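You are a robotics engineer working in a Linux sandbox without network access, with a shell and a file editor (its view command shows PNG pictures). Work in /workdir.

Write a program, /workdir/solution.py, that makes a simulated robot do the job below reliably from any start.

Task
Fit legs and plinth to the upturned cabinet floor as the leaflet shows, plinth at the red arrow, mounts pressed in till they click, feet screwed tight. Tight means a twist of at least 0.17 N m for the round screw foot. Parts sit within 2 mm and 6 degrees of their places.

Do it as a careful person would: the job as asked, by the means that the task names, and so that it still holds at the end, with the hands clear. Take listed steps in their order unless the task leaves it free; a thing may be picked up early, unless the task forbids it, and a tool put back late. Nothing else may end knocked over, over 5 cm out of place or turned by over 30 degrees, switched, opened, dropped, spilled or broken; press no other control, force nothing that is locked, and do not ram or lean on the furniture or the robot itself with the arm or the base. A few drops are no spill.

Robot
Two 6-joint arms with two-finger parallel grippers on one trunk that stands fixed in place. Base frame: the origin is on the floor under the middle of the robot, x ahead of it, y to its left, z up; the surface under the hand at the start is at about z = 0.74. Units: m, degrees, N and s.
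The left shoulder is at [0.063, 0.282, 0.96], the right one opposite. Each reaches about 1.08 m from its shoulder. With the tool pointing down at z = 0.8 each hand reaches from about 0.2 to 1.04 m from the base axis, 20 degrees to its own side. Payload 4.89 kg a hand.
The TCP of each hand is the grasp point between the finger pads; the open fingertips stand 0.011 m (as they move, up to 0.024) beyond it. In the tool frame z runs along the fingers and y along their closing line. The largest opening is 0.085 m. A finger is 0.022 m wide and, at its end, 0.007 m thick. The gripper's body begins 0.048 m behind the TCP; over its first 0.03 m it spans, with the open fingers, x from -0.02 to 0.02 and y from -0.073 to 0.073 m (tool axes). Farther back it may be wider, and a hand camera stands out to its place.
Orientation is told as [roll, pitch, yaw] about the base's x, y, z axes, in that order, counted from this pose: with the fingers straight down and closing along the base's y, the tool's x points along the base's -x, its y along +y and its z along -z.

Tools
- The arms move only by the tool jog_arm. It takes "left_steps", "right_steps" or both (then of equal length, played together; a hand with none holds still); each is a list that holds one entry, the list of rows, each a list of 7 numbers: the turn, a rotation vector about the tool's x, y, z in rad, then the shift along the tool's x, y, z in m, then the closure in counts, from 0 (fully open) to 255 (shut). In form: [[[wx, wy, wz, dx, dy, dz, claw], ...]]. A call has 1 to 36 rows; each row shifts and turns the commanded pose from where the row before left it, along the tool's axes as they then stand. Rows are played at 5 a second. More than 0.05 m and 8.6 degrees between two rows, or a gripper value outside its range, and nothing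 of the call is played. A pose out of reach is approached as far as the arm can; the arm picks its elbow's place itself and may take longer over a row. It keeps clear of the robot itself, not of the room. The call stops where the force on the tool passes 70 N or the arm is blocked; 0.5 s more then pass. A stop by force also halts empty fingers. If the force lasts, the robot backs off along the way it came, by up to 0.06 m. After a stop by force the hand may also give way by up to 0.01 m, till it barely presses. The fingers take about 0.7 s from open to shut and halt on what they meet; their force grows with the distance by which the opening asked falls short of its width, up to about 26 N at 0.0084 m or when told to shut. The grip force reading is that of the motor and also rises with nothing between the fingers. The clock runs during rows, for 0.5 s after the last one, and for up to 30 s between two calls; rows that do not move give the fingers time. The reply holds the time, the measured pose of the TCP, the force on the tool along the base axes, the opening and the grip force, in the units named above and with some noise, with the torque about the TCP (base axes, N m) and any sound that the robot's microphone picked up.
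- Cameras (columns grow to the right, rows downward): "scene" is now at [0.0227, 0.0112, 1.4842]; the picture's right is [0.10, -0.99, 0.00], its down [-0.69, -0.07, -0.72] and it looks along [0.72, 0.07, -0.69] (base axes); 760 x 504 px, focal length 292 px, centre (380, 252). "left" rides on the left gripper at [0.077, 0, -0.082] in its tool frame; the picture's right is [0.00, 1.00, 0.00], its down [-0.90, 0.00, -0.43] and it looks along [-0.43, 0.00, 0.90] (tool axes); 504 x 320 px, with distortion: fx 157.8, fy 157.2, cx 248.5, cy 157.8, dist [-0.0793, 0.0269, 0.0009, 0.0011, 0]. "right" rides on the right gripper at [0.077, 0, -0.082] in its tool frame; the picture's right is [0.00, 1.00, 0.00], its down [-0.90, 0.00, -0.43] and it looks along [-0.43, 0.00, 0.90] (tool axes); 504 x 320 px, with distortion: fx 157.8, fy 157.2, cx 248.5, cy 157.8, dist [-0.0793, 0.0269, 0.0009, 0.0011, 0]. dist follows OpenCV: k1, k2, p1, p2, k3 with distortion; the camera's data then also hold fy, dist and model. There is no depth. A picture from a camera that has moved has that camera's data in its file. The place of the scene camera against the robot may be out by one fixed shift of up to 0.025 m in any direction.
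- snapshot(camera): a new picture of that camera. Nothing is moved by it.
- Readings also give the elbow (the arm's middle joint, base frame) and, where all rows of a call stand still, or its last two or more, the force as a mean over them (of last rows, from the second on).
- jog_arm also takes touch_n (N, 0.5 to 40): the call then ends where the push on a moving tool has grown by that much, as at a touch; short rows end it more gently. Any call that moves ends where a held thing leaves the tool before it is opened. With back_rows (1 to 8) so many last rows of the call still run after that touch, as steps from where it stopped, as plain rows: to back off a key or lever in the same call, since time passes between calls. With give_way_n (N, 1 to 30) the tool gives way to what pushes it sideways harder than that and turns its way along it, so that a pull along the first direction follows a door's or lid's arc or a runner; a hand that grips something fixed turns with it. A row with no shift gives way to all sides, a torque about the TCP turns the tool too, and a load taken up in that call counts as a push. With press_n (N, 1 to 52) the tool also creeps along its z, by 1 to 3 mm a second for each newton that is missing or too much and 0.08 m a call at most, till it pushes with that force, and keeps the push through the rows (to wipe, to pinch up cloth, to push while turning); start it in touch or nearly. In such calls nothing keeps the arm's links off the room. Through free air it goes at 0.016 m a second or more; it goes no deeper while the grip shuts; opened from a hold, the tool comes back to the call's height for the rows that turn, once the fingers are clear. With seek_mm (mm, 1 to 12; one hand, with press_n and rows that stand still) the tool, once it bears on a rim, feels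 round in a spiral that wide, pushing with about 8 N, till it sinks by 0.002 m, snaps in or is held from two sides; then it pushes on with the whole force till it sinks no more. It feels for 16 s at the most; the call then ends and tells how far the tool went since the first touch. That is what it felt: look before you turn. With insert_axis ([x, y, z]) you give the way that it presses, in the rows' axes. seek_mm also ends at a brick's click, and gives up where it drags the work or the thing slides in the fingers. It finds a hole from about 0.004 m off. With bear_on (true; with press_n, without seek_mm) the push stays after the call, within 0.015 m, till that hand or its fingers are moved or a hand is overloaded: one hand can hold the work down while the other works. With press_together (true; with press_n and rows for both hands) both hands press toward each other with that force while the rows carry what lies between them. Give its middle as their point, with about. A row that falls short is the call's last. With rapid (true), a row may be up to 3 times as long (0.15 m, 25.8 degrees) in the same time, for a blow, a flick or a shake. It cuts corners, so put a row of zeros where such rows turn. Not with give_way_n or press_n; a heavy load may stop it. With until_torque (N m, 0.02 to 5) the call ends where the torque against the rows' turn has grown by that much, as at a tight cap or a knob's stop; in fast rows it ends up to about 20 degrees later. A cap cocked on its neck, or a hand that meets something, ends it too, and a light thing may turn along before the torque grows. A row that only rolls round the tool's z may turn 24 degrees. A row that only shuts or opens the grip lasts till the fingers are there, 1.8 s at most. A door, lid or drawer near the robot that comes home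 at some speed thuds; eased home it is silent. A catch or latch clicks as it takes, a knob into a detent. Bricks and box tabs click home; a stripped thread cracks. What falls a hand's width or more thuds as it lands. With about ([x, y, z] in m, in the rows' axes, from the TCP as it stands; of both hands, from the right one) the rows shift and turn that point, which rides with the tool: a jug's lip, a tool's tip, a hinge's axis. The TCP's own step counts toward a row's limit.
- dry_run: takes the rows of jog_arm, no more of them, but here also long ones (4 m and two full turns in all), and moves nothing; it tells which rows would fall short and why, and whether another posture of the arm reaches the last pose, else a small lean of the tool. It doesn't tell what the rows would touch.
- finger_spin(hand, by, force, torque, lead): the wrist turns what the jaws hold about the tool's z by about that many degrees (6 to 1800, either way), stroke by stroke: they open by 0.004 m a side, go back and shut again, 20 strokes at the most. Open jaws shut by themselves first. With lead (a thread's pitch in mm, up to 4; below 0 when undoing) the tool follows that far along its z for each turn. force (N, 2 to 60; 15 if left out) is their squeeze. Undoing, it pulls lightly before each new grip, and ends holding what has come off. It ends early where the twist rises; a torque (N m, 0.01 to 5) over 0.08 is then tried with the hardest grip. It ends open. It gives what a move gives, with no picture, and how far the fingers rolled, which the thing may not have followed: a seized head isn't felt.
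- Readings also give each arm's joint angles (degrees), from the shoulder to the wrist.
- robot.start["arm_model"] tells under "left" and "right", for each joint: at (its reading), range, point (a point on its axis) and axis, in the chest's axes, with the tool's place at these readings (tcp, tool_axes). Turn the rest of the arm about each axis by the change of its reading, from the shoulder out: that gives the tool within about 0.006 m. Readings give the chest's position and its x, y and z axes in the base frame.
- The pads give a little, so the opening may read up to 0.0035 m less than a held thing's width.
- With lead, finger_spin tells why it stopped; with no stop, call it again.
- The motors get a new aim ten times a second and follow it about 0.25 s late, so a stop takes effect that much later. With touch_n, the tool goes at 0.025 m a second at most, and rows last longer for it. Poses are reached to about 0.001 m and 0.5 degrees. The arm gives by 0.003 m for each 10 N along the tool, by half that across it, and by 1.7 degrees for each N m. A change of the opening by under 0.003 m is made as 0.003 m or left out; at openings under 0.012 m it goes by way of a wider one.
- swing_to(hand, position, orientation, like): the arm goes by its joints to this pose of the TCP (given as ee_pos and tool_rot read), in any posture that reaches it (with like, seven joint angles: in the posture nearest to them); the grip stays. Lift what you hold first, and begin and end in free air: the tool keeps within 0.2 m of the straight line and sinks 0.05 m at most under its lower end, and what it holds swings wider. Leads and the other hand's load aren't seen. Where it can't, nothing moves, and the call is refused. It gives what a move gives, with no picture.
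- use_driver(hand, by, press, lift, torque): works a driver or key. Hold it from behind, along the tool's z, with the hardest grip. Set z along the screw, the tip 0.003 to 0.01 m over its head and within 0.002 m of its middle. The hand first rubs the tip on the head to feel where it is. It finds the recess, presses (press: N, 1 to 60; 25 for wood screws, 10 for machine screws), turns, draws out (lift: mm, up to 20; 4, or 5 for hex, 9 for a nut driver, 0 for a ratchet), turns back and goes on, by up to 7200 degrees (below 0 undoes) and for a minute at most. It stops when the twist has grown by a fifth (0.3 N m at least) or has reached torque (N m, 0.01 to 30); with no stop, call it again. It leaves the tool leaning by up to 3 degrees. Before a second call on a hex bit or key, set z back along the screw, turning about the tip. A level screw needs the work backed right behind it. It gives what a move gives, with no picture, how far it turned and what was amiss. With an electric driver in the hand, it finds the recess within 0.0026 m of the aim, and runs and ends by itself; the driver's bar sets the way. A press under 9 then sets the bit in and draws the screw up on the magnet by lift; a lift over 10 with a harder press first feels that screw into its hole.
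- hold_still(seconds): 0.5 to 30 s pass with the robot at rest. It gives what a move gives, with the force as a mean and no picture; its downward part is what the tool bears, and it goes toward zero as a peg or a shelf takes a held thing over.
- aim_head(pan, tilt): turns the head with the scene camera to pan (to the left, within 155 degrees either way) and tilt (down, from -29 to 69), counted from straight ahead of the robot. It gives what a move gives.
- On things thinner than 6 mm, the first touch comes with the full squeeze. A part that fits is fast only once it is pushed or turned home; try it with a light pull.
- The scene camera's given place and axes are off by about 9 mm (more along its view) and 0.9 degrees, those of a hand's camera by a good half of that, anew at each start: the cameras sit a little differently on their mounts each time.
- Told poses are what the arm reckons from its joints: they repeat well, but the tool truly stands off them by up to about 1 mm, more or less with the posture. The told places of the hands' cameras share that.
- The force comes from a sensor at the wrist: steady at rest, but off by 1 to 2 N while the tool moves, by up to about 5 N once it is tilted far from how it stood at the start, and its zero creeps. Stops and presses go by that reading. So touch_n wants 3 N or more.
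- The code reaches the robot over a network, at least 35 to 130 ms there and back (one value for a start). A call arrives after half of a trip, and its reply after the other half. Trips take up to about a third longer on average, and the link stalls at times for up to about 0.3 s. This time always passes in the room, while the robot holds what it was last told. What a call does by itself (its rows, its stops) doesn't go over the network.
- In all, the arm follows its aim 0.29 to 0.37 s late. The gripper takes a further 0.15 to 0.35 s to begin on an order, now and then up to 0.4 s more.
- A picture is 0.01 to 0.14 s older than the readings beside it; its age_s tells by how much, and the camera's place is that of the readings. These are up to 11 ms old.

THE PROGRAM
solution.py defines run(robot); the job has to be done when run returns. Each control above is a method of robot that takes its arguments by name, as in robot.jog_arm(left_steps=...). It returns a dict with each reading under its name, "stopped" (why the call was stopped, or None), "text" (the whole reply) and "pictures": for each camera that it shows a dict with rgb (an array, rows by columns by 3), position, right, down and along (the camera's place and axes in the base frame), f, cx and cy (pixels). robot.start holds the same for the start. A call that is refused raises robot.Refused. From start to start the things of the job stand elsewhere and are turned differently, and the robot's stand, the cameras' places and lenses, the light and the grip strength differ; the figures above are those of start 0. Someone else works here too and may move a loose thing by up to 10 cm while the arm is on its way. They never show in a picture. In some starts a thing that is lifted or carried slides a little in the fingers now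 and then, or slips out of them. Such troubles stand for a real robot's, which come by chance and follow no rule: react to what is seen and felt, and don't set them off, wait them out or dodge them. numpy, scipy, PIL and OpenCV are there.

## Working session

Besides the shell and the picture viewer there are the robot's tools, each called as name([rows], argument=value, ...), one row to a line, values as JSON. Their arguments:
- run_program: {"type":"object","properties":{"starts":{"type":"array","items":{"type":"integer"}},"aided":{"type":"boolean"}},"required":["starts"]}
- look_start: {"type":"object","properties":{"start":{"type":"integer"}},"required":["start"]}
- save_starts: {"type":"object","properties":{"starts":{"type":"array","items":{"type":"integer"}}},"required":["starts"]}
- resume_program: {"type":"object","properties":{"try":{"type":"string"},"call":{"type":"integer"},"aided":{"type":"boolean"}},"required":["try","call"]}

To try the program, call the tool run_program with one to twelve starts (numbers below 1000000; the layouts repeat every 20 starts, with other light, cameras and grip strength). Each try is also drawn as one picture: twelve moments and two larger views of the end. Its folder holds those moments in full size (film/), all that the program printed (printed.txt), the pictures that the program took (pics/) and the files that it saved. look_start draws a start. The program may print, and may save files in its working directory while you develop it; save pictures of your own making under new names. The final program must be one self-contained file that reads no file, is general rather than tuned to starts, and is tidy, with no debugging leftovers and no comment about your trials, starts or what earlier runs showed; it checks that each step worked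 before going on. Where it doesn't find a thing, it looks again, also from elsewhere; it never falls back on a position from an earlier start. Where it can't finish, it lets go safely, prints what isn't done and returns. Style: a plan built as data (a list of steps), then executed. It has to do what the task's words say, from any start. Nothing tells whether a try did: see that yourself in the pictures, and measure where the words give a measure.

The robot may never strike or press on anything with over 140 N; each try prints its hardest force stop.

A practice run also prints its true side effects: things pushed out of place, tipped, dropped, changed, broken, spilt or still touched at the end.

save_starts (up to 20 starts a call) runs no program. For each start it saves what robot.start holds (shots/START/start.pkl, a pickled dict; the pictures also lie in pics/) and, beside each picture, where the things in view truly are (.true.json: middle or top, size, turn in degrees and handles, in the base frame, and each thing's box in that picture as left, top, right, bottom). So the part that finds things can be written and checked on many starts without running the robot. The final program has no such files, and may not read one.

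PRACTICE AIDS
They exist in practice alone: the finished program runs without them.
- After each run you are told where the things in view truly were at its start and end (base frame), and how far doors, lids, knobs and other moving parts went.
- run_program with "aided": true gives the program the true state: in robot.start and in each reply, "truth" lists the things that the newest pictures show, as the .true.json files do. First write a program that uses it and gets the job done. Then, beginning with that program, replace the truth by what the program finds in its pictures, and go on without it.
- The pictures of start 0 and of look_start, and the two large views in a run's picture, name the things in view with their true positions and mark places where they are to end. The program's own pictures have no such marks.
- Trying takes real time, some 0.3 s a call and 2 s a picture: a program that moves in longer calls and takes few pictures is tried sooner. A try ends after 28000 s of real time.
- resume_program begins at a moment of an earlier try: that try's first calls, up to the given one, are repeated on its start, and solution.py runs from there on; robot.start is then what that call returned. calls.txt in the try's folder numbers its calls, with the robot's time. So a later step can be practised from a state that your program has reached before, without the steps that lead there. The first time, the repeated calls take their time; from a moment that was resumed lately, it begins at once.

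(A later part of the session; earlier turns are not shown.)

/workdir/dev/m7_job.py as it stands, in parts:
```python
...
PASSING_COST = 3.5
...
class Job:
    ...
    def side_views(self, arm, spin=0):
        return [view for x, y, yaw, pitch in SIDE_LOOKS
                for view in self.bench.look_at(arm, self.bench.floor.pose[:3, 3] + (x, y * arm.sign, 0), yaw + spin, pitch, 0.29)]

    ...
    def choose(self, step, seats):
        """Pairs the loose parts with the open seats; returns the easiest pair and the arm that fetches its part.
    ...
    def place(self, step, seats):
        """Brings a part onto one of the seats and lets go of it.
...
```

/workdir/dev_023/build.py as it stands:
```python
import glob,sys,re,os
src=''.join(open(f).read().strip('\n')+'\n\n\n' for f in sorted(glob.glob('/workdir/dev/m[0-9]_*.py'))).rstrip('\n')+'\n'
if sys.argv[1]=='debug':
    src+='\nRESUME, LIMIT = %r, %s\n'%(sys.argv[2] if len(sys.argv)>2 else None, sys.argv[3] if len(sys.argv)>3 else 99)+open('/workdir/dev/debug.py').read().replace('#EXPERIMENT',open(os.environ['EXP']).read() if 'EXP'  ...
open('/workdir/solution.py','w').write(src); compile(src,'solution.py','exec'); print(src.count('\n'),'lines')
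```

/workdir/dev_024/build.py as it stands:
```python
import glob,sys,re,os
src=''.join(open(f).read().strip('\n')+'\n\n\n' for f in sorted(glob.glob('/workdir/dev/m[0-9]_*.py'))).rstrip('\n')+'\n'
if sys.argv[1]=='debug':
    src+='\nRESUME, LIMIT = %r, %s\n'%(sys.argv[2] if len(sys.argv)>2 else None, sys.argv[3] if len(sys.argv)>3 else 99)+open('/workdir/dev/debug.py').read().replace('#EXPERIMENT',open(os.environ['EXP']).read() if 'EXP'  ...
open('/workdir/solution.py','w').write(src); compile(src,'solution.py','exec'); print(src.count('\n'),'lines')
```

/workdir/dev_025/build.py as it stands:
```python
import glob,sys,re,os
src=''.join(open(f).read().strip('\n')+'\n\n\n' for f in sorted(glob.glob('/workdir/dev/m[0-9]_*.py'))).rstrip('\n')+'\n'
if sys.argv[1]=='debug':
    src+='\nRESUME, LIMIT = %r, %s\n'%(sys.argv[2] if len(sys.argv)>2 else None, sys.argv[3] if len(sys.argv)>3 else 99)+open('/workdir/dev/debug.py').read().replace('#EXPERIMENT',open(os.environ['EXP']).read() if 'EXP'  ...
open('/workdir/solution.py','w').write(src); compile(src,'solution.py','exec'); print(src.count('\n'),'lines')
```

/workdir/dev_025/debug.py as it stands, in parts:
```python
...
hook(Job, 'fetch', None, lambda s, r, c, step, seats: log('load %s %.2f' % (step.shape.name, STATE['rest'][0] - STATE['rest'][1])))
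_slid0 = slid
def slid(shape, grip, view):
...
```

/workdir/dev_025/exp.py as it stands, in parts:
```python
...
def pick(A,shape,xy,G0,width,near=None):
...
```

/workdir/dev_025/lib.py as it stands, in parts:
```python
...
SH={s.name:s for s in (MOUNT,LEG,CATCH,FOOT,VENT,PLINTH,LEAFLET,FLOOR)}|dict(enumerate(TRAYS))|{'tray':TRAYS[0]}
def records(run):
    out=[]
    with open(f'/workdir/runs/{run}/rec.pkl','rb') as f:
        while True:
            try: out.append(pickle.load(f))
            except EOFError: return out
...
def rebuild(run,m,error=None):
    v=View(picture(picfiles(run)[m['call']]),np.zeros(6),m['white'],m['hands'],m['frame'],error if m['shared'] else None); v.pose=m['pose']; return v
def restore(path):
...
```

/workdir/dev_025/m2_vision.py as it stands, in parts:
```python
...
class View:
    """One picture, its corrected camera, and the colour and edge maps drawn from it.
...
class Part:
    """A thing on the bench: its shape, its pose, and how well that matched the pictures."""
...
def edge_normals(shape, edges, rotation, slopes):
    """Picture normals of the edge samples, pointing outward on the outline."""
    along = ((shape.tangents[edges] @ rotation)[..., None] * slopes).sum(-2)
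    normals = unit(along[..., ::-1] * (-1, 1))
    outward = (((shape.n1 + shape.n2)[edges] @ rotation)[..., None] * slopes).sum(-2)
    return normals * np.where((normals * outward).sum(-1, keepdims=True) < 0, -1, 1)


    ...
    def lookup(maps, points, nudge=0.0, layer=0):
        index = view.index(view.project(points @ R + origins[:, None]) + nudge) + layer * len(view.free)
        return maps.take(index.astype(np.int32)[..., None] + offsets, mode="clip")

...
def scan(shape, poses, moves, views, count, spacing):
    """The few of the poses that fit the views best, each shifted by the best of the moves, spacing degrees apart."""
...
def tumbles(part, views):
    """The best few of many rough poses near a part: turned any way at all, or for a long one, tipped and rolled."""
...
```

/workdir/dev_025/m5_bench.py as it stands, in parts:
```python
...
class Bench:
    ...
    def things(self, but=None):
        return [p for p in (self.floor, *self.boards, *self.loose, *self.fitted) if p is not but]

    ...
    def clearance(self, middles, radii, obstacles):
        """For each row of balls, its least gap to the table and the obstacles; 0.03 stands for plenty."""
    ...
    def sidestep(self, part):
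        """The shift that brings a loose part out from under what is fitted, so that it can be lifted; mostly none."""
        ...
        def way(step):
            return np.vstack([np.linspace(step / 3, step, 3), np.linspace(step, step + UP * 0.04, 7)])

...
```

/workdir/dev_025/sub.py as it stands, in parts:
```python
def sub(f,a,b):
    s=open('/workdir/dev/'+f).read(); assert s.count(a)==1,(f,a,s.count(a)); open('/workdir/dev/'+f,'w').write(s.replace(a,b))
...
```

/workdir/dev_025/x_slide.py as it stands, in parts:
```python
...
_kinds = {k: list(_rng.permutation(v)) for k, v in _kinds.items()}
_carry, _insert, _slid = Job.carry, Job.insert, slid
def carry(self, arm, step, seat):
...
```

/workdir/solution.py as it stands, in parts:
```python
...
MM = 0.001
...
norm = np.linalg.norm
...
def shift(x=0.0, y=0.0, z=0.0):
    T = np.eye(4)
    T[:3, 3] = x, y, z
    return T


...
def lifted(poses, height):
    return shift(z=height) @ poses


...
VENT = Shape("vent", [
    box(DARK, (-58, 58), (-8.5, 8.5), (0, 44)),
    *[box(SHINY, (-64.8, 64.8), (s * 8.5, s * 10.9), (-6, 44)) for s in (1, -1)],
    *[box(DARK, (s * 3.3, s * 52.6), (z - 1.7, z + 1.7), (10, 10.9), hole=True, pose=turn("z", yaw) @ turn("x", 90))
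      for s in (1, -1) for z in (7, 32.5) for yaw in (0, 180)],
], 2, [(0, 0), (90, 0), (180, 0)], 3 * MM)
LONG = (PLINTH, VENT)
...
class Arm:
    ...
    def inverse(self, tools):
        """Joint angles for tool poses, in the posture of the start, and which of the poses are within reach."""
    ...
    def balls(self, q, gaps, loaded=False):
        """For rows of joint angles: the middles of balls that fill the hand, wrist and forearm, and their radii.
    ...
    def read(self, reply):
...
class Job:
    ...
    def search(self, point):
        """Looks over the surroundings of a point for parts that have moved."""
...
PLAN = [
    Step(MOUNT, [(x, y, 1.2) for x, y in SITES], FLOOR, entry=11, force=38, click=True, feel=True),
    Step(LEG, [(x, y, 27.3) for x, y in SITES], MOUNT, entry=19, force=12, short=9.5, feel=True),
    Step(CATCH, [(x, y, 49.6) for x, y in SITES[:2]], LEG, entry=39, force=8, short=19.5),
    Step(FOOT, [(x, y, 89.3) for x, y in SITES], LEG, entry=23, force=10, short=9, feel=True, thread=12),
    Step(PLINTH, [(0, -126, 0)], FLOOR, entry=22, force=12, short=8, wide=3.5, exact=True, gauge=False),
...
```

```bash
cd /workdir; sed -n '/^def best_views/,$p' dev/m2_vision.py; cat dev/m3_find.py; sed -n '1,/^def strokes/p' dev/m6_grasps.py
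```

```text
def best_views(views, point, count):
    """The nearest views that show the surroundings of a point."""
    around = point + np.vstack([np.eye(3), -np.eye(3)]) * 0.02
    showing = [v for v in views if v.free[v.index(v.project(around))].sum() >= 5]
    return sorted(showing, key=lambda v: norm(v.eye - point))[:count]


def best_fit(shape, poses, views, others=(), slack=(9, 9, 9, 20, 20, 20)):
    """The part that comes of refining the most promising of several rough poses."""
    def score(pose):
        return match(shape, pose, views, others) * credit(shape, pose, others)

    best = max((refine(shape, pose, views, others, (4, 3, 2, 2), slack) for pose in poses), key=score)
    best = refine(shape, best, views, others, (2, 2, 1.5, 1), slack)
    return Part(shape, best, score(best))


def second_thought(part, views, others):
    """A part that fits poorly may lie askew on something."""
    for _ in range(3):
        better = part if part.merit > SURE + 0.03 else best_fit(part.shape, tumbles(part, views), views, others)
        if better.score < 1.15 * part.score:
            break
        part = better
    return part


def levelled(foot, views, others):
    """A foot is taken to be level if that fits nearly as well, as its tilt hardly shows from above."""
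    disc = FOOT.solids[0].frame[:3, 3]
    level = best_fit(FOOT, twins(FOOT, shift(*(apply(foot.pose, disc) - disc))), views, others, (9, 9, 9, 0.3, 0.3, 1))
    return level if level.score > 0.72 * foot.score else foot


def plan_grid(centre, half_x, half_y, z, pitch):
    x, y = np.meshgrid(np.arange(-half_x, half_x, pitch), np.arange(-half_y, half_y, pitch), indexing="ij")
    return np.dstack([x + centre[0], y + centre[1], np.full_like(x, z)])


def peaks(scores, width, least):
    """Indices of the local maxima above least, best first."""
    found = np.argwhere((scores == ndimage.maximum_filter(scores, width)) & (scores > least))
    return sorted(map(tuple, found), key=lambda k: -scores[k])


def unexplained(view, tone, known):
    """How well each pixel fits a tone, and whether it shows anything but the known things; known begins with the floor."""
    floor, *parts = [apply(p.pose, p.shape.points) for p in known if p.shape not in TRAYS]
    top = view.covered(floor[floor[:, 2] > FLOOR_Z - MM])
    telling = (view.free > 0) & ~view.covered(*parts) & (top | ~view.covered(floor))
    fit, light, top = view.tones[tone] / 255, view.colours[..., 0].ravel(), top & telling
    if tone == GREY and top.any():
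        fit[top] *= ramp(light[top] / (np.median(light[top]) + 1), 0.9, 0.75)
    return fit, telling


def blobs(views, tone, centre, reach, known):
    """Spots within reach (x, y) of centre where the views agree on a small lump of this tone that is not yet known."""
    grids = np.array([plan_grid(centre, *reach, TABLE_Z + h * MM, 5 * MM) for h in (17, 30, 43, 65)])
    votes, voters = np.zeros((2, *grids.shape[:3]), np.float32)
    for view in views:
        index = view.index(view.project(grids))
        fit, telling = unexplained(view, tone, known)
        weight = telling[index] * ramp(norm(grids - view.eye, axis=-1), 0.6, 0.35)
        votes += weight * fit[index]
        voters += weight
    share = (votes / (voters + 0.3)) ** 2
    lumps = (ndimage.gaussian_filter(share, (0, 2, 2)) - ndimage.gaussian_filter(share, (0, 7, 7))).max(0)
    return [grids[1][k] for k in peaks(lumps, 7, 0.05)]


def outline_guesses(shape, views, centre, reach, count=3):
    """Rough poses of a long shape: where the rim of its top matches the edges that the views agree on."""
    found = []
    for rest, level in itertools.product(shape.rests, LEVELS):
        points, tangents = apply(rest, shape.points), shape.tangents @ rest[:3, :3].T
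        rim = (points[:, 2] > points[:, 2].max() - 14 * MM) & (np.maximum(shape.n1 @ rest[2, :3], shape.n2 @ rest[2, :3]) > 0.9)
        low, high = points[:, 2].min(), points[rim, 2].mean()
        grid = plan_grid(centre, *reach, TABLE_Z + level + high - low, 4 * MM)
        votes, voters = np.zeros(grid.shape[:2], np.complex64), 0.5
        for view in views:
            pixels = view.project(grid)
            index = view.index(pixels)
            across, along = (np.gradient(pixels, axis=k) @ (1, 1j) for k in (0, 1))
            grain = view.grain[index]
            normal = np.exp(-0.5j * np.angle(grain))
            weight = view.free[index] * ramp(norm(grid - view.eye, axis=-1), 0.6, 0.35)
            votes += weight * np.abs(grain) * np.exp(2j * np.angle((normal * across).real + 1j * (normal * along).real))
            voters += weight
        spectrum = np.fft.fft2((votes / voters).astype(np.complex64))
        for yaw in range(0, 360 if shape.symmetry == 1 or abs(rest[2, 2]) < 0.5 else 180, 4):
            spin = np.exp(1j * np.radians(yaw))
            cells = points[rim, :2] @ (1, 1j) * spin / (4 * MM)
            stencil = np.zeros(grid.shape[:2], np.complex64)
            np.add.at(stencil, (cells.real.round().astype(int), cells.imag.round().astype(int)),
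                      -(tangents[rim, :2] @ (1, 1j) * spin) ** 2 / rim.sum())
            scores = np.fft.ifft2(spectrum * np.fft.fft2(stencil).conj()).real
            k = np.unravel_index(scores.argmax(), scores.shape)
            found.append((scores[k], placed(turn("z", yaw) @ rest, grid[k] - UP * high)))
    poses = []
    for _, pose in sorted(found, key=lambda f: -f[0]):
        if len(poses) < count and all(apart(pose, p)[0] > 0.02 or apart(pose, p)[1] > 15 for p in poses):
            poses.append(pose)
    return poses



def find_floor(view):
    """The floor's rough pose in a wide picture, and how well it matched: a white square with a red arrow."""
    grid = plan_grid((0.85, 0), 0.5, 0.6, FLOOR_Z, 4 * MM)
    plan = cv2.remap(view.picture["rgb"], view.project(grid).astype(np.float32), None, cv2.INTER_LINEAR).astype(np.float32)
    bright = np.percentile(plan.min(2), 98)
    white, red = ramp(plan.min(2) / bright, 0.7, 0.85), ramp((plan[..., 0] - plan[..., 1]) / bright, 0.15, 0.35)
    stencil, found = plan_grid((0, 0), 0.226, 0.226, 0, 4 * MM), []
    for yaw in range(0, 360, 3):
        x, y, _ = np.moveaxis(apply(turn("z", -yaw), stencil), 2, 0)
        out = np.maximum(abs(x), abs(y))
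        inside, around, arrow = (np.float32(m / m.sum()) for m in (
            (out > 0.11) & (out < 0.138), (out > 0.143) & (out < 0.16), np.hypot(x, y + 0.095) < 0.02))
        scores = cv2.filter2D(white, -1, inside - around) + 2 * np.minimum(cv2.filter2D(red, -1, arrow), 0.2)
        k = np.unravel_index(scores.argmax(), scores.shape)
        found.append((scores[k], placed(turn("z", yaw), grid[k])))
    return max(found, key=lambda f: f[0])


def dots(view):
    """Pixels of the small dark dots on light ground."""
    grey = view.picture["rgb"].astype(np.float32).mean(2)
    free = view.free.reshape(grey.shape)
    ground = cv2.morphologyEx(grey, cv2.MORPH_CLOSE, np.ones((19, 19), np.uint8))
    depth = (ground - grey) / np.maximum(ground, 1)
    labels, _ = ndimage.label((depth > 0.3) & (ground > 110))
    found = []
    for k, window in enumerate(ndimage.find_objects(labels), 1):
        window = tuple(slice(max(s.start - 3, 0), s.stop + 3) for s in window)
        dot = labels[window] == k
        if dot.sum() > 4 and max(dot.shape) < 25 and free[window].all() and depth[window].max() > 0.4:
            weights = np.clip(depth[window] - 0.08, 0, 0.4) * ndimage.binary_dilation(dot, np.ones((3, 3)))
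            found.append(np.add(ndimage.center_of_mass(weights), [s.start for s in window])[::-1])
    return np.reshape(found, (-1, 2))


def hole_sightings(view, floor, reach):
    """Pairs (hole, pixel) of the floor's holes in a view; the floor may lie that far from the pose given."""
    pixels = dots(view)
    if len(pixels) == 0:
        return []
    best, pairs = 0, []
    for yaw, rise in itertools.product(np.linspace(-90, 90, 9) * reach, np.linspace(-0.25, 0.25, 9) * reach):
        offsets = (apply(turn("z", yaw) @ inv(floor), view.on_level(pixels, floor[2, 3] + rise))[:, None] - HOLES)[..., :2]
        for offset in offsets[norm(offsets, axis=2) < reach]:
            misses = norm(offsets - offset, axis=2)
            score = np.maximum(1 - misses.min(0) / (9 * MM), 0).sum() - 0.5 * norm(offset) / reach
            if score > best:
                best, pairs = score, [(k, pixels[misses[:, k].argmin()]) for k in np.flatnonzero(misses.min(0) < 7 * MM)]
    return pairs


def calibrate(views, floor):
    """Finds a hand camera's offset and the floor's pose from the holes in several views of that camera.

    Returns the offset, the pose and the number of sightings that agree with them.
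    """
    sightings = [(view, *map(np.array, zip(*pairs))) for view in views
                 if len(pairs := hole_sightings(view, floor, 0.08)) >= 4]
    spread = np.r_[5 * MM, 5 * MM, 9 * MM, [0.01] * 3, 0.1, 0.1, 1 * MM, 0.2]

    def floor_of(x):
        return floor @ shift(*(x * spread)[6:9]) @ twist(UP * x[9] * spread[9])

    def misses(x):
        for view in views:
            view.correct((x * spread)[:6])
        return np.concatenate([np.zeros(0)] + [(view.project(apply(floor_of(x), HOLES[holes])) - pixels).ravel()
                                               for view, holes, pixels in sightings])

    x = np.zeros(10)
    for tolerance in (100, 30, 8, 3, 1, 0.5, 0.4, 0.4):
        now = misses(x)
        J = np.column_stack([(misses(x + 1e-4 * e) - now) / 1e-4 for e in np.eye(10)])
        weights = 25 / (1 + (now / tolerance) ** 2)
        x -= np.linalg.solve((J.T * weights) @ J + np.eye(10), J.T @ (weights * now) + x)
    return (x * spread)[:6], floor_of(x), (norm(misses(x).reshape(-1, 2), axis=1) < 0.7).sum()


def white_of(views, floor):
    """A camera's colour cast, from the pixels of the white floor that are not burnt out."""
    points = apply(floor, plan_grid((0, 0), 0.13, 0.13, 0, 6 * MM).reshape(-1, 3))
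    colours = []
    for view in views:
        index = view.index(view.project(points))
        smooth = cv2.blur(view.picture["rgb"], (3, 3)).reshape(-1, 3)
        colours.append(smooth[index[view.free[index] > 0]].astype(float))
    colours = np.vstack(colours)
    usable = colours[(colours.max(1) < 247) & (colours.min(1) > 0.75 * np.median(colours.min(1)))]
    return np.median(usable / usable.mean(1, keepdims=True), 0) if len(usable) > 50 else np.ones(3)


def slide(shape, pose, views, reach, yaws):
    """The pose within reach on the same level, and turned by one of the yaws, whose edges fit the views best."""
    steps = np.arange(-reach, reach + MM, 3 * MM)
    moves = np.array(list(itertools.product(steps, steps, [0])))
    middle = apply(pose, shape.middle)
    poses = [shift(*middle) @ turn("z", yaw) @ shift(*-middle) @ pose for yaw in yaws]
    scores = np.zeros((len(poses), len(moves)))
    for view in views:
        edges = visible(shape, pose, view, ())[0]
        edges = edges[::len(edges) // 120 + 1]
        for score, turned in zip(scores, poses):
            pixels, slopes = view.slopes(apply(turned, shape.points[edges]))
            phases = (edge_normals(shape, edges, turned[:3, :3].T, slopes) @ (1, -1j)) ** 2
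            score += (phases @ view.grain[view.index(pixels[:, None] + moves @ slopes)]).real
    best = np.unravel_index(scores.argmax(), scores.shape)
    return shift(*moves[best[1]]) @ poses[best[0]]


def find_board(shape, views, pose, reach):
    """Finds a tray or the leaflet within reach of a pose, by its tone lying just inside its rim and not outside."""
    board, step = shape.solids[0], reach / 8
    rim = np.array([p for p in itertools.product(*[np.linspace(-1, 1, 9) if h > 0.05 else [0] for h in board.half])
                    if np.abs(p).max() == 1])
    probes = apply(board.frame, np.array([rim * (board.half - step), rim * (board.half + step)]))
    moves = np.array(list(itertools.product(np.arange(-8, 9) * step, np.arange(-8, 9) * step, [0])))
    poses = [pose @ turn("z", yaw) for yaw in range(-18, 19, 3)]
    points = np.array([apply(p, probes) for p in poses])[:, None] + moves[:, None, None]
    scores = 0
    for view in views:
        index = view.index(view.project(points))
        tone = view.tones[shape.tone][index].astype(np.float32)
        scores += ((tone[:, :, 0] - tone[:, :, 1]) * view.free[index].all(2)).mean(2)
    best = np.unravel_index(scores.argmax(), scores.shape)
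    pose = slide(shape, shift(*moves[best[1]]) @ poses[best[0]], views, 0.042, np.linspace(-4, 4, 7))
    pose = refine(shape, pose, views, (), (3, 2, 2, 1.5), (4, 4, 1, 0.2, 0.2, 1.5))
    return Part(shape, pose, match(shape, pose, views))


def clash(a, b):
    """Whether two parts would have to share the same room."""
    distance = norm(a.middle - b.middle)
    if distance > a.shape.radius + b.shape.radius or a.shape in TRAYS or b.shape in TRAYS:
        return False
    return distance < 18 * MM or min(p.distance(apply(q.pose, q.shape.skin)).min() for p, q in ((a, b), (b, a))) < -6 * MM


def likely_parts(shapes, views, centre, reach, known, thorough):
    """Everything within reach (x, y) of centre that looks like one of the shapes and is not a known part."""
    found = []
    for shape in (s for s in LONG if s in shapes):
        for pose in outline_guesses(shape, views, centre, reach, 5):
            found.append(best_fit(shape, twins(shape, pose), best_views(views, pose[:3, 3], 6), known))
    for tone, count in ((DARK, 14), (GREY, 8), (ORANGE, 3)):
        small = [s for s in dict.fromkeys(shapes) if s.tone == tone and s not in LONG]
        spots = [spot for spot in (blobs(views, tone, centre, reach, known) if small else [])
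                 if all(p.shape in TRAYS or p.distance(spot) > 6 * MM for p in known)]
        for spot, shape in itertools.product(spots[:count], small):
            near = best_views(views, spot, 4)
            if len(near) > 1:
                found.append(best_fit(shape, guesses(shape, spot, near, known, 18 * MM, 3), near, known))
    return [second_thought(p, near, known) if thorough and len(near := best_views(views, p.middle, 4)) > 1 else p for p in found]


def sift(candidates, wanted, known):
    """The best candidates that clash neither with the known parts nor with each other; wanted lists their shapes."""
    wanted, chosen = list(wanted), []
    for part in sorted(candidates, key=lambda p: -p.merit):
        low = apply(part.pose, part.shape.corners)[:, 2].min()
        if (part.shape in wanted and part.score > 0.24 and TABLE_Z - 6 * MM < low < FLOOR_Z + 15 * MM
                and not any(clash(part, other) for other in known + chosen)):
            wanted.remove(part.shape)
            chosen.append(part)
    return chosen

# ------------------------------------------------------------------ grasps

SPARE = 0.011
PITCHES = [*range(-180, 180, 15), -22, -7, 7, 22]
MAKESHIFTS = [((0,), 0), ((5, -5), 0), ((10, -10), 0), ((16, -16), 0), ((0, 23, -23), 4), ((32, -32), 3), ((42, -42), 3)]
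X, Y, Z = np.eye(3)


class Grasps:
    """The ways to hold a shape: tool poses in its frame, with the width held and a cost for a poor hold.

    A pinch gives the middle between the pads, their closing line, the width, how far the fingertips may reach
    past the middle (all in mm) and a cost; the hand may come from any side about the closing line.
    """

    def __init__(self, shape, pinches):
        rows = []
        for middle, closing, width, depths, cost in pinches:
            along = Y if abs(closing[2]) > 0.5 else -Z
            frame = np.eye(4)
            frame[:3] = np.column_stack([np.cross(closing, along), closing, along, np.multiply(middle, MM)])
            for pitch, depth in itertools.product(PITCHES, depths):
                tool = frame @ turn("y", pitch) @ shift(z=depth * MM - fingertip(width * MM))
                shut, wide = hand_balls(width * MM + 2 * MM), hand_balls(width * MM + SPARE)
                balls = np.vstack([shut, wide, wide - (0, 0, 0.015, 0), wide - (0, 0, 0.03, 0)])
                if (shape.distance(apply(tool, balls[:, :3])) - balls[:, 3]).min() > 0.9 * MM:
                    rows.append((tool, width * MM, cost + 0.06 * (max(depths) - depth)))
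        self.tools, self.widths, self.costs = map(np.array, zip(*rows))


GRASPS = {shape: Grasps(shape, pinches) for shape, pinches in {
    MOUNT: [*[((0, 0, z), turn("z", yaw)[:3, 0], 42.8, (5, 9), cost + abs(yaw) / 300)
              for z, cost in ((15, 0), (19, 0.4)) for yaw in (-60, -30, 0, 30, 60)],
            ((0, 0, 2), X, 55.6, (9,), 0.8), ((0, 0, 2), Y, 45.8, (9,), 0.8)],
    LEG: [((0, 0, 48), X, 27.8, (6, 11, 16, 22), 0), ((0, 0, 36), X, 27.8, (6, 10), 0.3),
          ((0, 0, 11), X, 33.4, (7, 12), 0.5), ((0, 0, -12), X, 24, (6, 10), 0.8)],
    CATCH: [*[((0, 0, 8), s * X, 38.6, (1, 5), 0) for s in (1, -1)],
            *[((0, -10, 8), s * Y, 58.7, (1, 5), 0.6) for s in (1, -1)]],
    FOOT: [((0, 0, 6), X, 50.8, (3, 7, 12), 0), ((0, 0, -15), X, 17.2, (6, 10), 0.5)],
    PLINTH: [*[((x, 0, 42), s * Y, 16, (8, 14), abs(x) / 12) for x in (-18, 0, 18) for s in (1, -1)],
             *[((x, 0, 27), s * Z, 54, (4, 6), 0.5) for x in (-30, 30) for s in (1, -1)]],
    VENT: [*[((x, 0, 30), Y, 21.8, (6, 11, 16), abs(x) / 50) for x in (-30, 0, 30)],
           *[((x, 0, 19), s * Z, 50, (4, 8), 0.5) for x in (-42, -20, 0, 20, 42) for s in (1, -1)]],
}.items()}

Options = collections.namedtuple("Options", "costs tools gaps")


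def best_of(costs, tools, gaps):
    """For each grasp (last axis of costs), the cheapest of its variants."""
    best = costs.argmin(0), np.arange(costs.shape[1])
    return Options(costs[best], tools[best], np.broadcast_to(gaps, costs.shape)[best])


def pick_options(bench, arm, part):
    """For each grasp, the best way to take the part by it.

    The hand leans sideways or grips less deep only where it has to, and it shuns the poses that it has missed with.
    """
    grasps, found = GRASPS[part.shape], []
    level = np.array(part.shape.alike(part.pose)[::2 if part.shape is FOOT else 1])[:, None] @ grasps.tools
    for leans, back in MAKESHIFTS:
        for lean in leans:
            tools = level @ shift(z=0.015) @ turn("x", lean) @ shift(z=-0.015 - back * MM)
            gaps = np.broadcast_to(np.minimum(grasps.widths + SPARE + min(abs(lean), 20) * 0.6 * MM, OPEN), tools.shape[:2])
            costs = bench.effort(arm, tools.reshape(-1, 4, 4), gaps.ravel(), 0.04, part).reshape(gaps.shape)
            for miss in bench.misses:
                costs += 1.5 * (norm((tools - miss)[..., :3, 3], axis=-1) < 0.02) * (tools[..., 1] @ miss[:, 1]) ** 8
            found.append((costs + abs(lean) / 5 + 0.6 * back + np.abs(tools[..., 0, 0] + 1) * 0.03, tools, gaps))
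        if min(f[0].min() for f in found) < 2.5:
            break
    return best_of(*map(np.concatenate, zip(*found)))


def strokes(arm, tools, costs):
```

```bash
cd /workdir; python3 - <<'E'
p='/workdir/dev/m3_find.py'
s=open(p).read()
s='\n# ----------------------------------------------------------------- finding\n\n'+s.lstrip('\n')
open(p,'w').write(s)
E
head -8 dev/m3_find.py; python3 dev/build.py final; python3 -m pyflakes solution.py 2>&1 | head; awk '{ if (length($0)>130) n++ } END {print n" long lines"}' solution.py; awk '{print length($0)}' solution.py | sort -n | tail -3; grep -n '^# -----' solution.py; python3 - <<'E'
import ast,re
src=open('/workdir/solution.py').read(); t=ast.parse(src)
names=set()
for n in ast.walk(t):
    if isinstance(n,(ast.FunctionDef,ast.ClassDef)): names.add(n.name)
for n in t.body:
    if isinstance(n,ast.Assign):
        for x in ast.walk(n.targets[0]):
            if isinstance(x,ast.Name): names.add(x.id)
print('unused',[n for n in names if len(re.findall(r'\b'+n+r'\b',src))<2])
print([l for l in src.split('\n') if re.search(r'open\(|pickle|truth|debug|trial|start\d|TODO',l)])
E
grep -n '#' solution.py | grep -v '# ---' | cut -c1-150
```

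```text
# ----------------------------------------------------------------- finding

def find_floor(view):
    """The floor's rough pose in a wide picture, and how well it matched: a white square with a red arrow."""
    grid = plan_grid((0.85, 0), 0.5, 0.6, FLOOR_Z, 4 * MM)
    plan = cv2.remap(view.picture["rgb"], view.project(grid).astype(np.float32), None, cv2.INTER_LINEAR).astype(np.float32)
    bright = np.percentile(plan.min(2), 98)
2093 lines
python3.13: No module named pyflakes
8 long lines
137
137
139
30:# ---------------------------------------------------------------- geometry
95:# ------------------------------------------------------------------ shapes
310:# ------------------------------------------------------------------ vision
751:# ----------------------------------------------------------------- finding
919:# -------------------------------------------------------------------- arms
1129:# ------------------------------------------------------------------- bench
1269:# ------------------------------------------------------------------ grasps
1438:# --------------------------------------------------------------------- job
2055:# -------------------------------------------------------------------- plan
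unused ['run']
[]
238:# The floor's origin is the middle of its upper face; its arrow points along -y.
304:# The leaflet's origin is the middle of its lower edge; it leans back toward +x.
312:LEVELS = (0, 9 * MM, 20 * MM)  # the table, a tray, the floor
313:SURE = 0.43  # the merit of a fit that can be trusted
1451:# The part that was last let go on its seat, with the tool's pose at that time (in the floor's frame) and the width held.
2057:# A step fits parts of one shape to seats (mm, in the floor's frame). The part meets its host entry mm above the
2058:# seat and is pushed down with force N. It is let go once it clicks, or else once it is at most short mm from home.
2059:# It may have pegs to feel for their holes with, have to be screwed down the last thread mm, have to pass the catches
2060:# wide mm farther out, or have play to be taken out (exact). Parts that fit closely are gauged in the fingers first.
2073:# How far (mm and degrees) a host may stand off its place.
```

```bash
cd /workdir; sed -i 's/\bslid(/shifted_grip(/g' dev/m2_vision.py dev/m7_job.py dev/debug.py; sed -i 's/_slid0 = slid/_slid0 = shifted_grip/' dev/debug.py; sed -i 's/_carry, _insert, _slid = Job.carry, Job.insert, slid/_carry, _insert = Job.carry, Job.insert/' dev/x_slide.py; awk 'length($0)>130 {print FILENAME":"FNR": "$0}' dev/m[0-9]_*.py
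```

```text
dev/m2_vision.py:262:     outside = lookup(view.tones, shape.points[outline], 3 * edge_normals(shape, outline, R, slopes), shape.tone).mean(1, np.float32)
dev/m2_vision.py:263:     return (phases[:, None] @ lookup(view.grain, shape.points[edges]))[:, 0].real / edges.shape[1] + (0.5 * inside - 0.2 * outside) / 255
dev/m2_vision.py:298:         askew = Rotation.from_euler("xyz", rng.uniform(-1, 1, (2500, 3)) * (40, *[3 / shape.radius] * 2) * rng.random((2500, 3)), True)
dev/m2_vision.py:305:     return scan(shape, poses, np.array(list(itertools.product(steps, steps, 1.3 * steps + 8 * MM))), views, 12, 4 if shape in LONG else 20)
dev/m5_bench.py:73:         return max([none, *steps], key=lambda s: room(way(s), self.fitted) + 0.3 * room(way(s), self.things(part)) - 0.02 * norm(s))
dev/m7_job.py:65:             views[arm] = [View(v.picture, arm.offset, arm.white, v.hands, shift(*-arm.bias)) for v in shots] + self.side_views(arm)
dev/m7_job.py:197:         costs = np.array([[[min((pick[k] + place[k]).min(), pick[k].min() + min((place[1 - k] + own).min(), 30) + PASSING_COST, 99.0)
dev/m7_job.py:296:         room = np.where(reached & arm.inverse(lifted(tools, 0.08))[1], bench.clearance(*arm.balls(q, arm.gap, True), bench.things()), -1)
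```

```bash
cd /workdir; cat > /tmp/e.py <<'E'
from sub import *
sub('m2_vision.py','''    outside = lookup(view.tones, shape.points[outline], 3 * edge_normals(shape, outline, R, slopes), shape.tone).mean(1, np.float32)
    return (phases[:, None] @ lookup(view.grain, shape.points[edges]))[:, 0].real / edges.shape[1] + (0.5 * inside - 0.2 * outside) / 255
''','''    outward = 3 * edge_normals(shape, outline, R, slopes)
    outside = lookup(view.tones, shape.points[outline], outward, shape.tone).mean(1, np.float32)
    aligned = (phases[:, None] @ lookup(view.grain, shape.points[edges]))[:, 0].real / edges.shape[1]
    return aligned + (0.5 * inside - 0.2 * outside) / 255
''')
sub('m2_vision.py','''        askew = Rotation.from_euler("xyz", rng.uniform(-1, 1, (2500, 3)) * (40, *[3 / shape.radius] * 2) * rng.random((2500, 3)), True)
''','''        limits = 40, 3 / shape.radius, 3 / shape.radius
        askew = Rotation.from_euler("xyz", rng.uniform(-1, 1, (2500, 3)) * limits * rng.random((2500, 3)), True)
''')
sub('m2_vision.py','''    return scan(shape, poses, np.array(list(itertools.product(steps, steps, 1.3 * steps + 8 * MM))), views, 12, 4 if shape in LONG else 20)
''','''    moves = np.array(list(itertools.product(steps, steps, 1.3 * steps + 8 * MM)))
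    return scan(shape, poses, moves, views, 12, 4 if shape in LONG else 20)
''')
sub('m5_bench.py','''        return max([none, *steps], key=lambda s: room(way(s), self.fitted) + 0.3 * room(way(s), self.things(part)) - 0.02 * norm(s))
''','''        return max([none, *steps],
                   key=lambda s: room(way(s), self.fitted) + 0.3 * room(way(s), self.things(part)) - 0.02 * norm(s))
''')
sub('m7_job.py','''            views[arm] = [View(v.picture, arm.offset, arm.white, v.hands, shift(*-arm.bias)) for v in shots] + self.side_views(arm)
''','''            views[arm] = [View(v.picture, arm.offset, arm.white, v.hands, shift(*-arm.bias)) for v in shots]
            views[arm] += self.side_views(arm)
''')
sub('m7_job.py','''        costs = np.array([[[min((pick[k] + place[k]).min(), pick[k].min() + min((place[1 - k] + own).min(), 30) + PASSING_COST, 99.0)
''','''        costs = np.array([[[min((pick[k] + place[k]).min(),
                                pick[k].min() + min((place[1 - k] + own).min(), 30) + PASSING_COST, 99.0)
''')
sub('m7_job.py','''        room = np.where(reached & arm.inverse(lifted(tools, 0.08))[1], bench.clearance(*arm.balls(q, arm.gap, True), bench.things()), -1)
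''','''        reached &= arm.inverse(lifted(tools, 0.08))[1]
        room = np.where(reached, bench.clearance(*arm.balls(q, arm.gap, True), bench.things()), -1)
''')
E
dev/py /tmp/e.py; python3 dev/build.py final; cat > /tmp/t.py <<'E'
from lib import *
J=restore('024_start203/state_0988')
r=[x for x in records('024_start203') if x['kind']=='inspect'][-3]
V=[rebuild('024_start203',m) for m in r['views']]
print(len(tumbles(Part(SH[r['shape']],r['after']),V)),len(tumbles(Part(VENT,r['after']),V)), J.bench.sidestep(J.bench.loose[0]))
print(J.choose(PLAN[3],PLAN[3].seats[2:])[1], shifted_grip)
E
dev/py /tmp/t.py; diff <(cat dev_025/m[0-9]_*.py) <(cat dev/m[0-9]_*.py) | grep -c '^[<>]'; grep -n 'shifted_grip' solution.py | cut -c1-150; rm -rf dev_026; cp -r dev dev_026; md5sum solution.py
```

```text
2101 lines
12 12 [0. 0. 0.]
(98, 92, 89.3) <function shifted_grip at 0x7fd35ebf31a0>
33
627:def shifted_grip(shape, grip, view):
1771:            if suspected or shifted_grip(step.shape, arm.grip, arm.look(arm)) is None:
1807:            if step.thread and depth() < way / 2 and (grip := shifted_grip(step.shape, arm.grip, arm.look(arm))) is not None:
83dc202b4a299982fd878d5159299fe9  solution.py
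```

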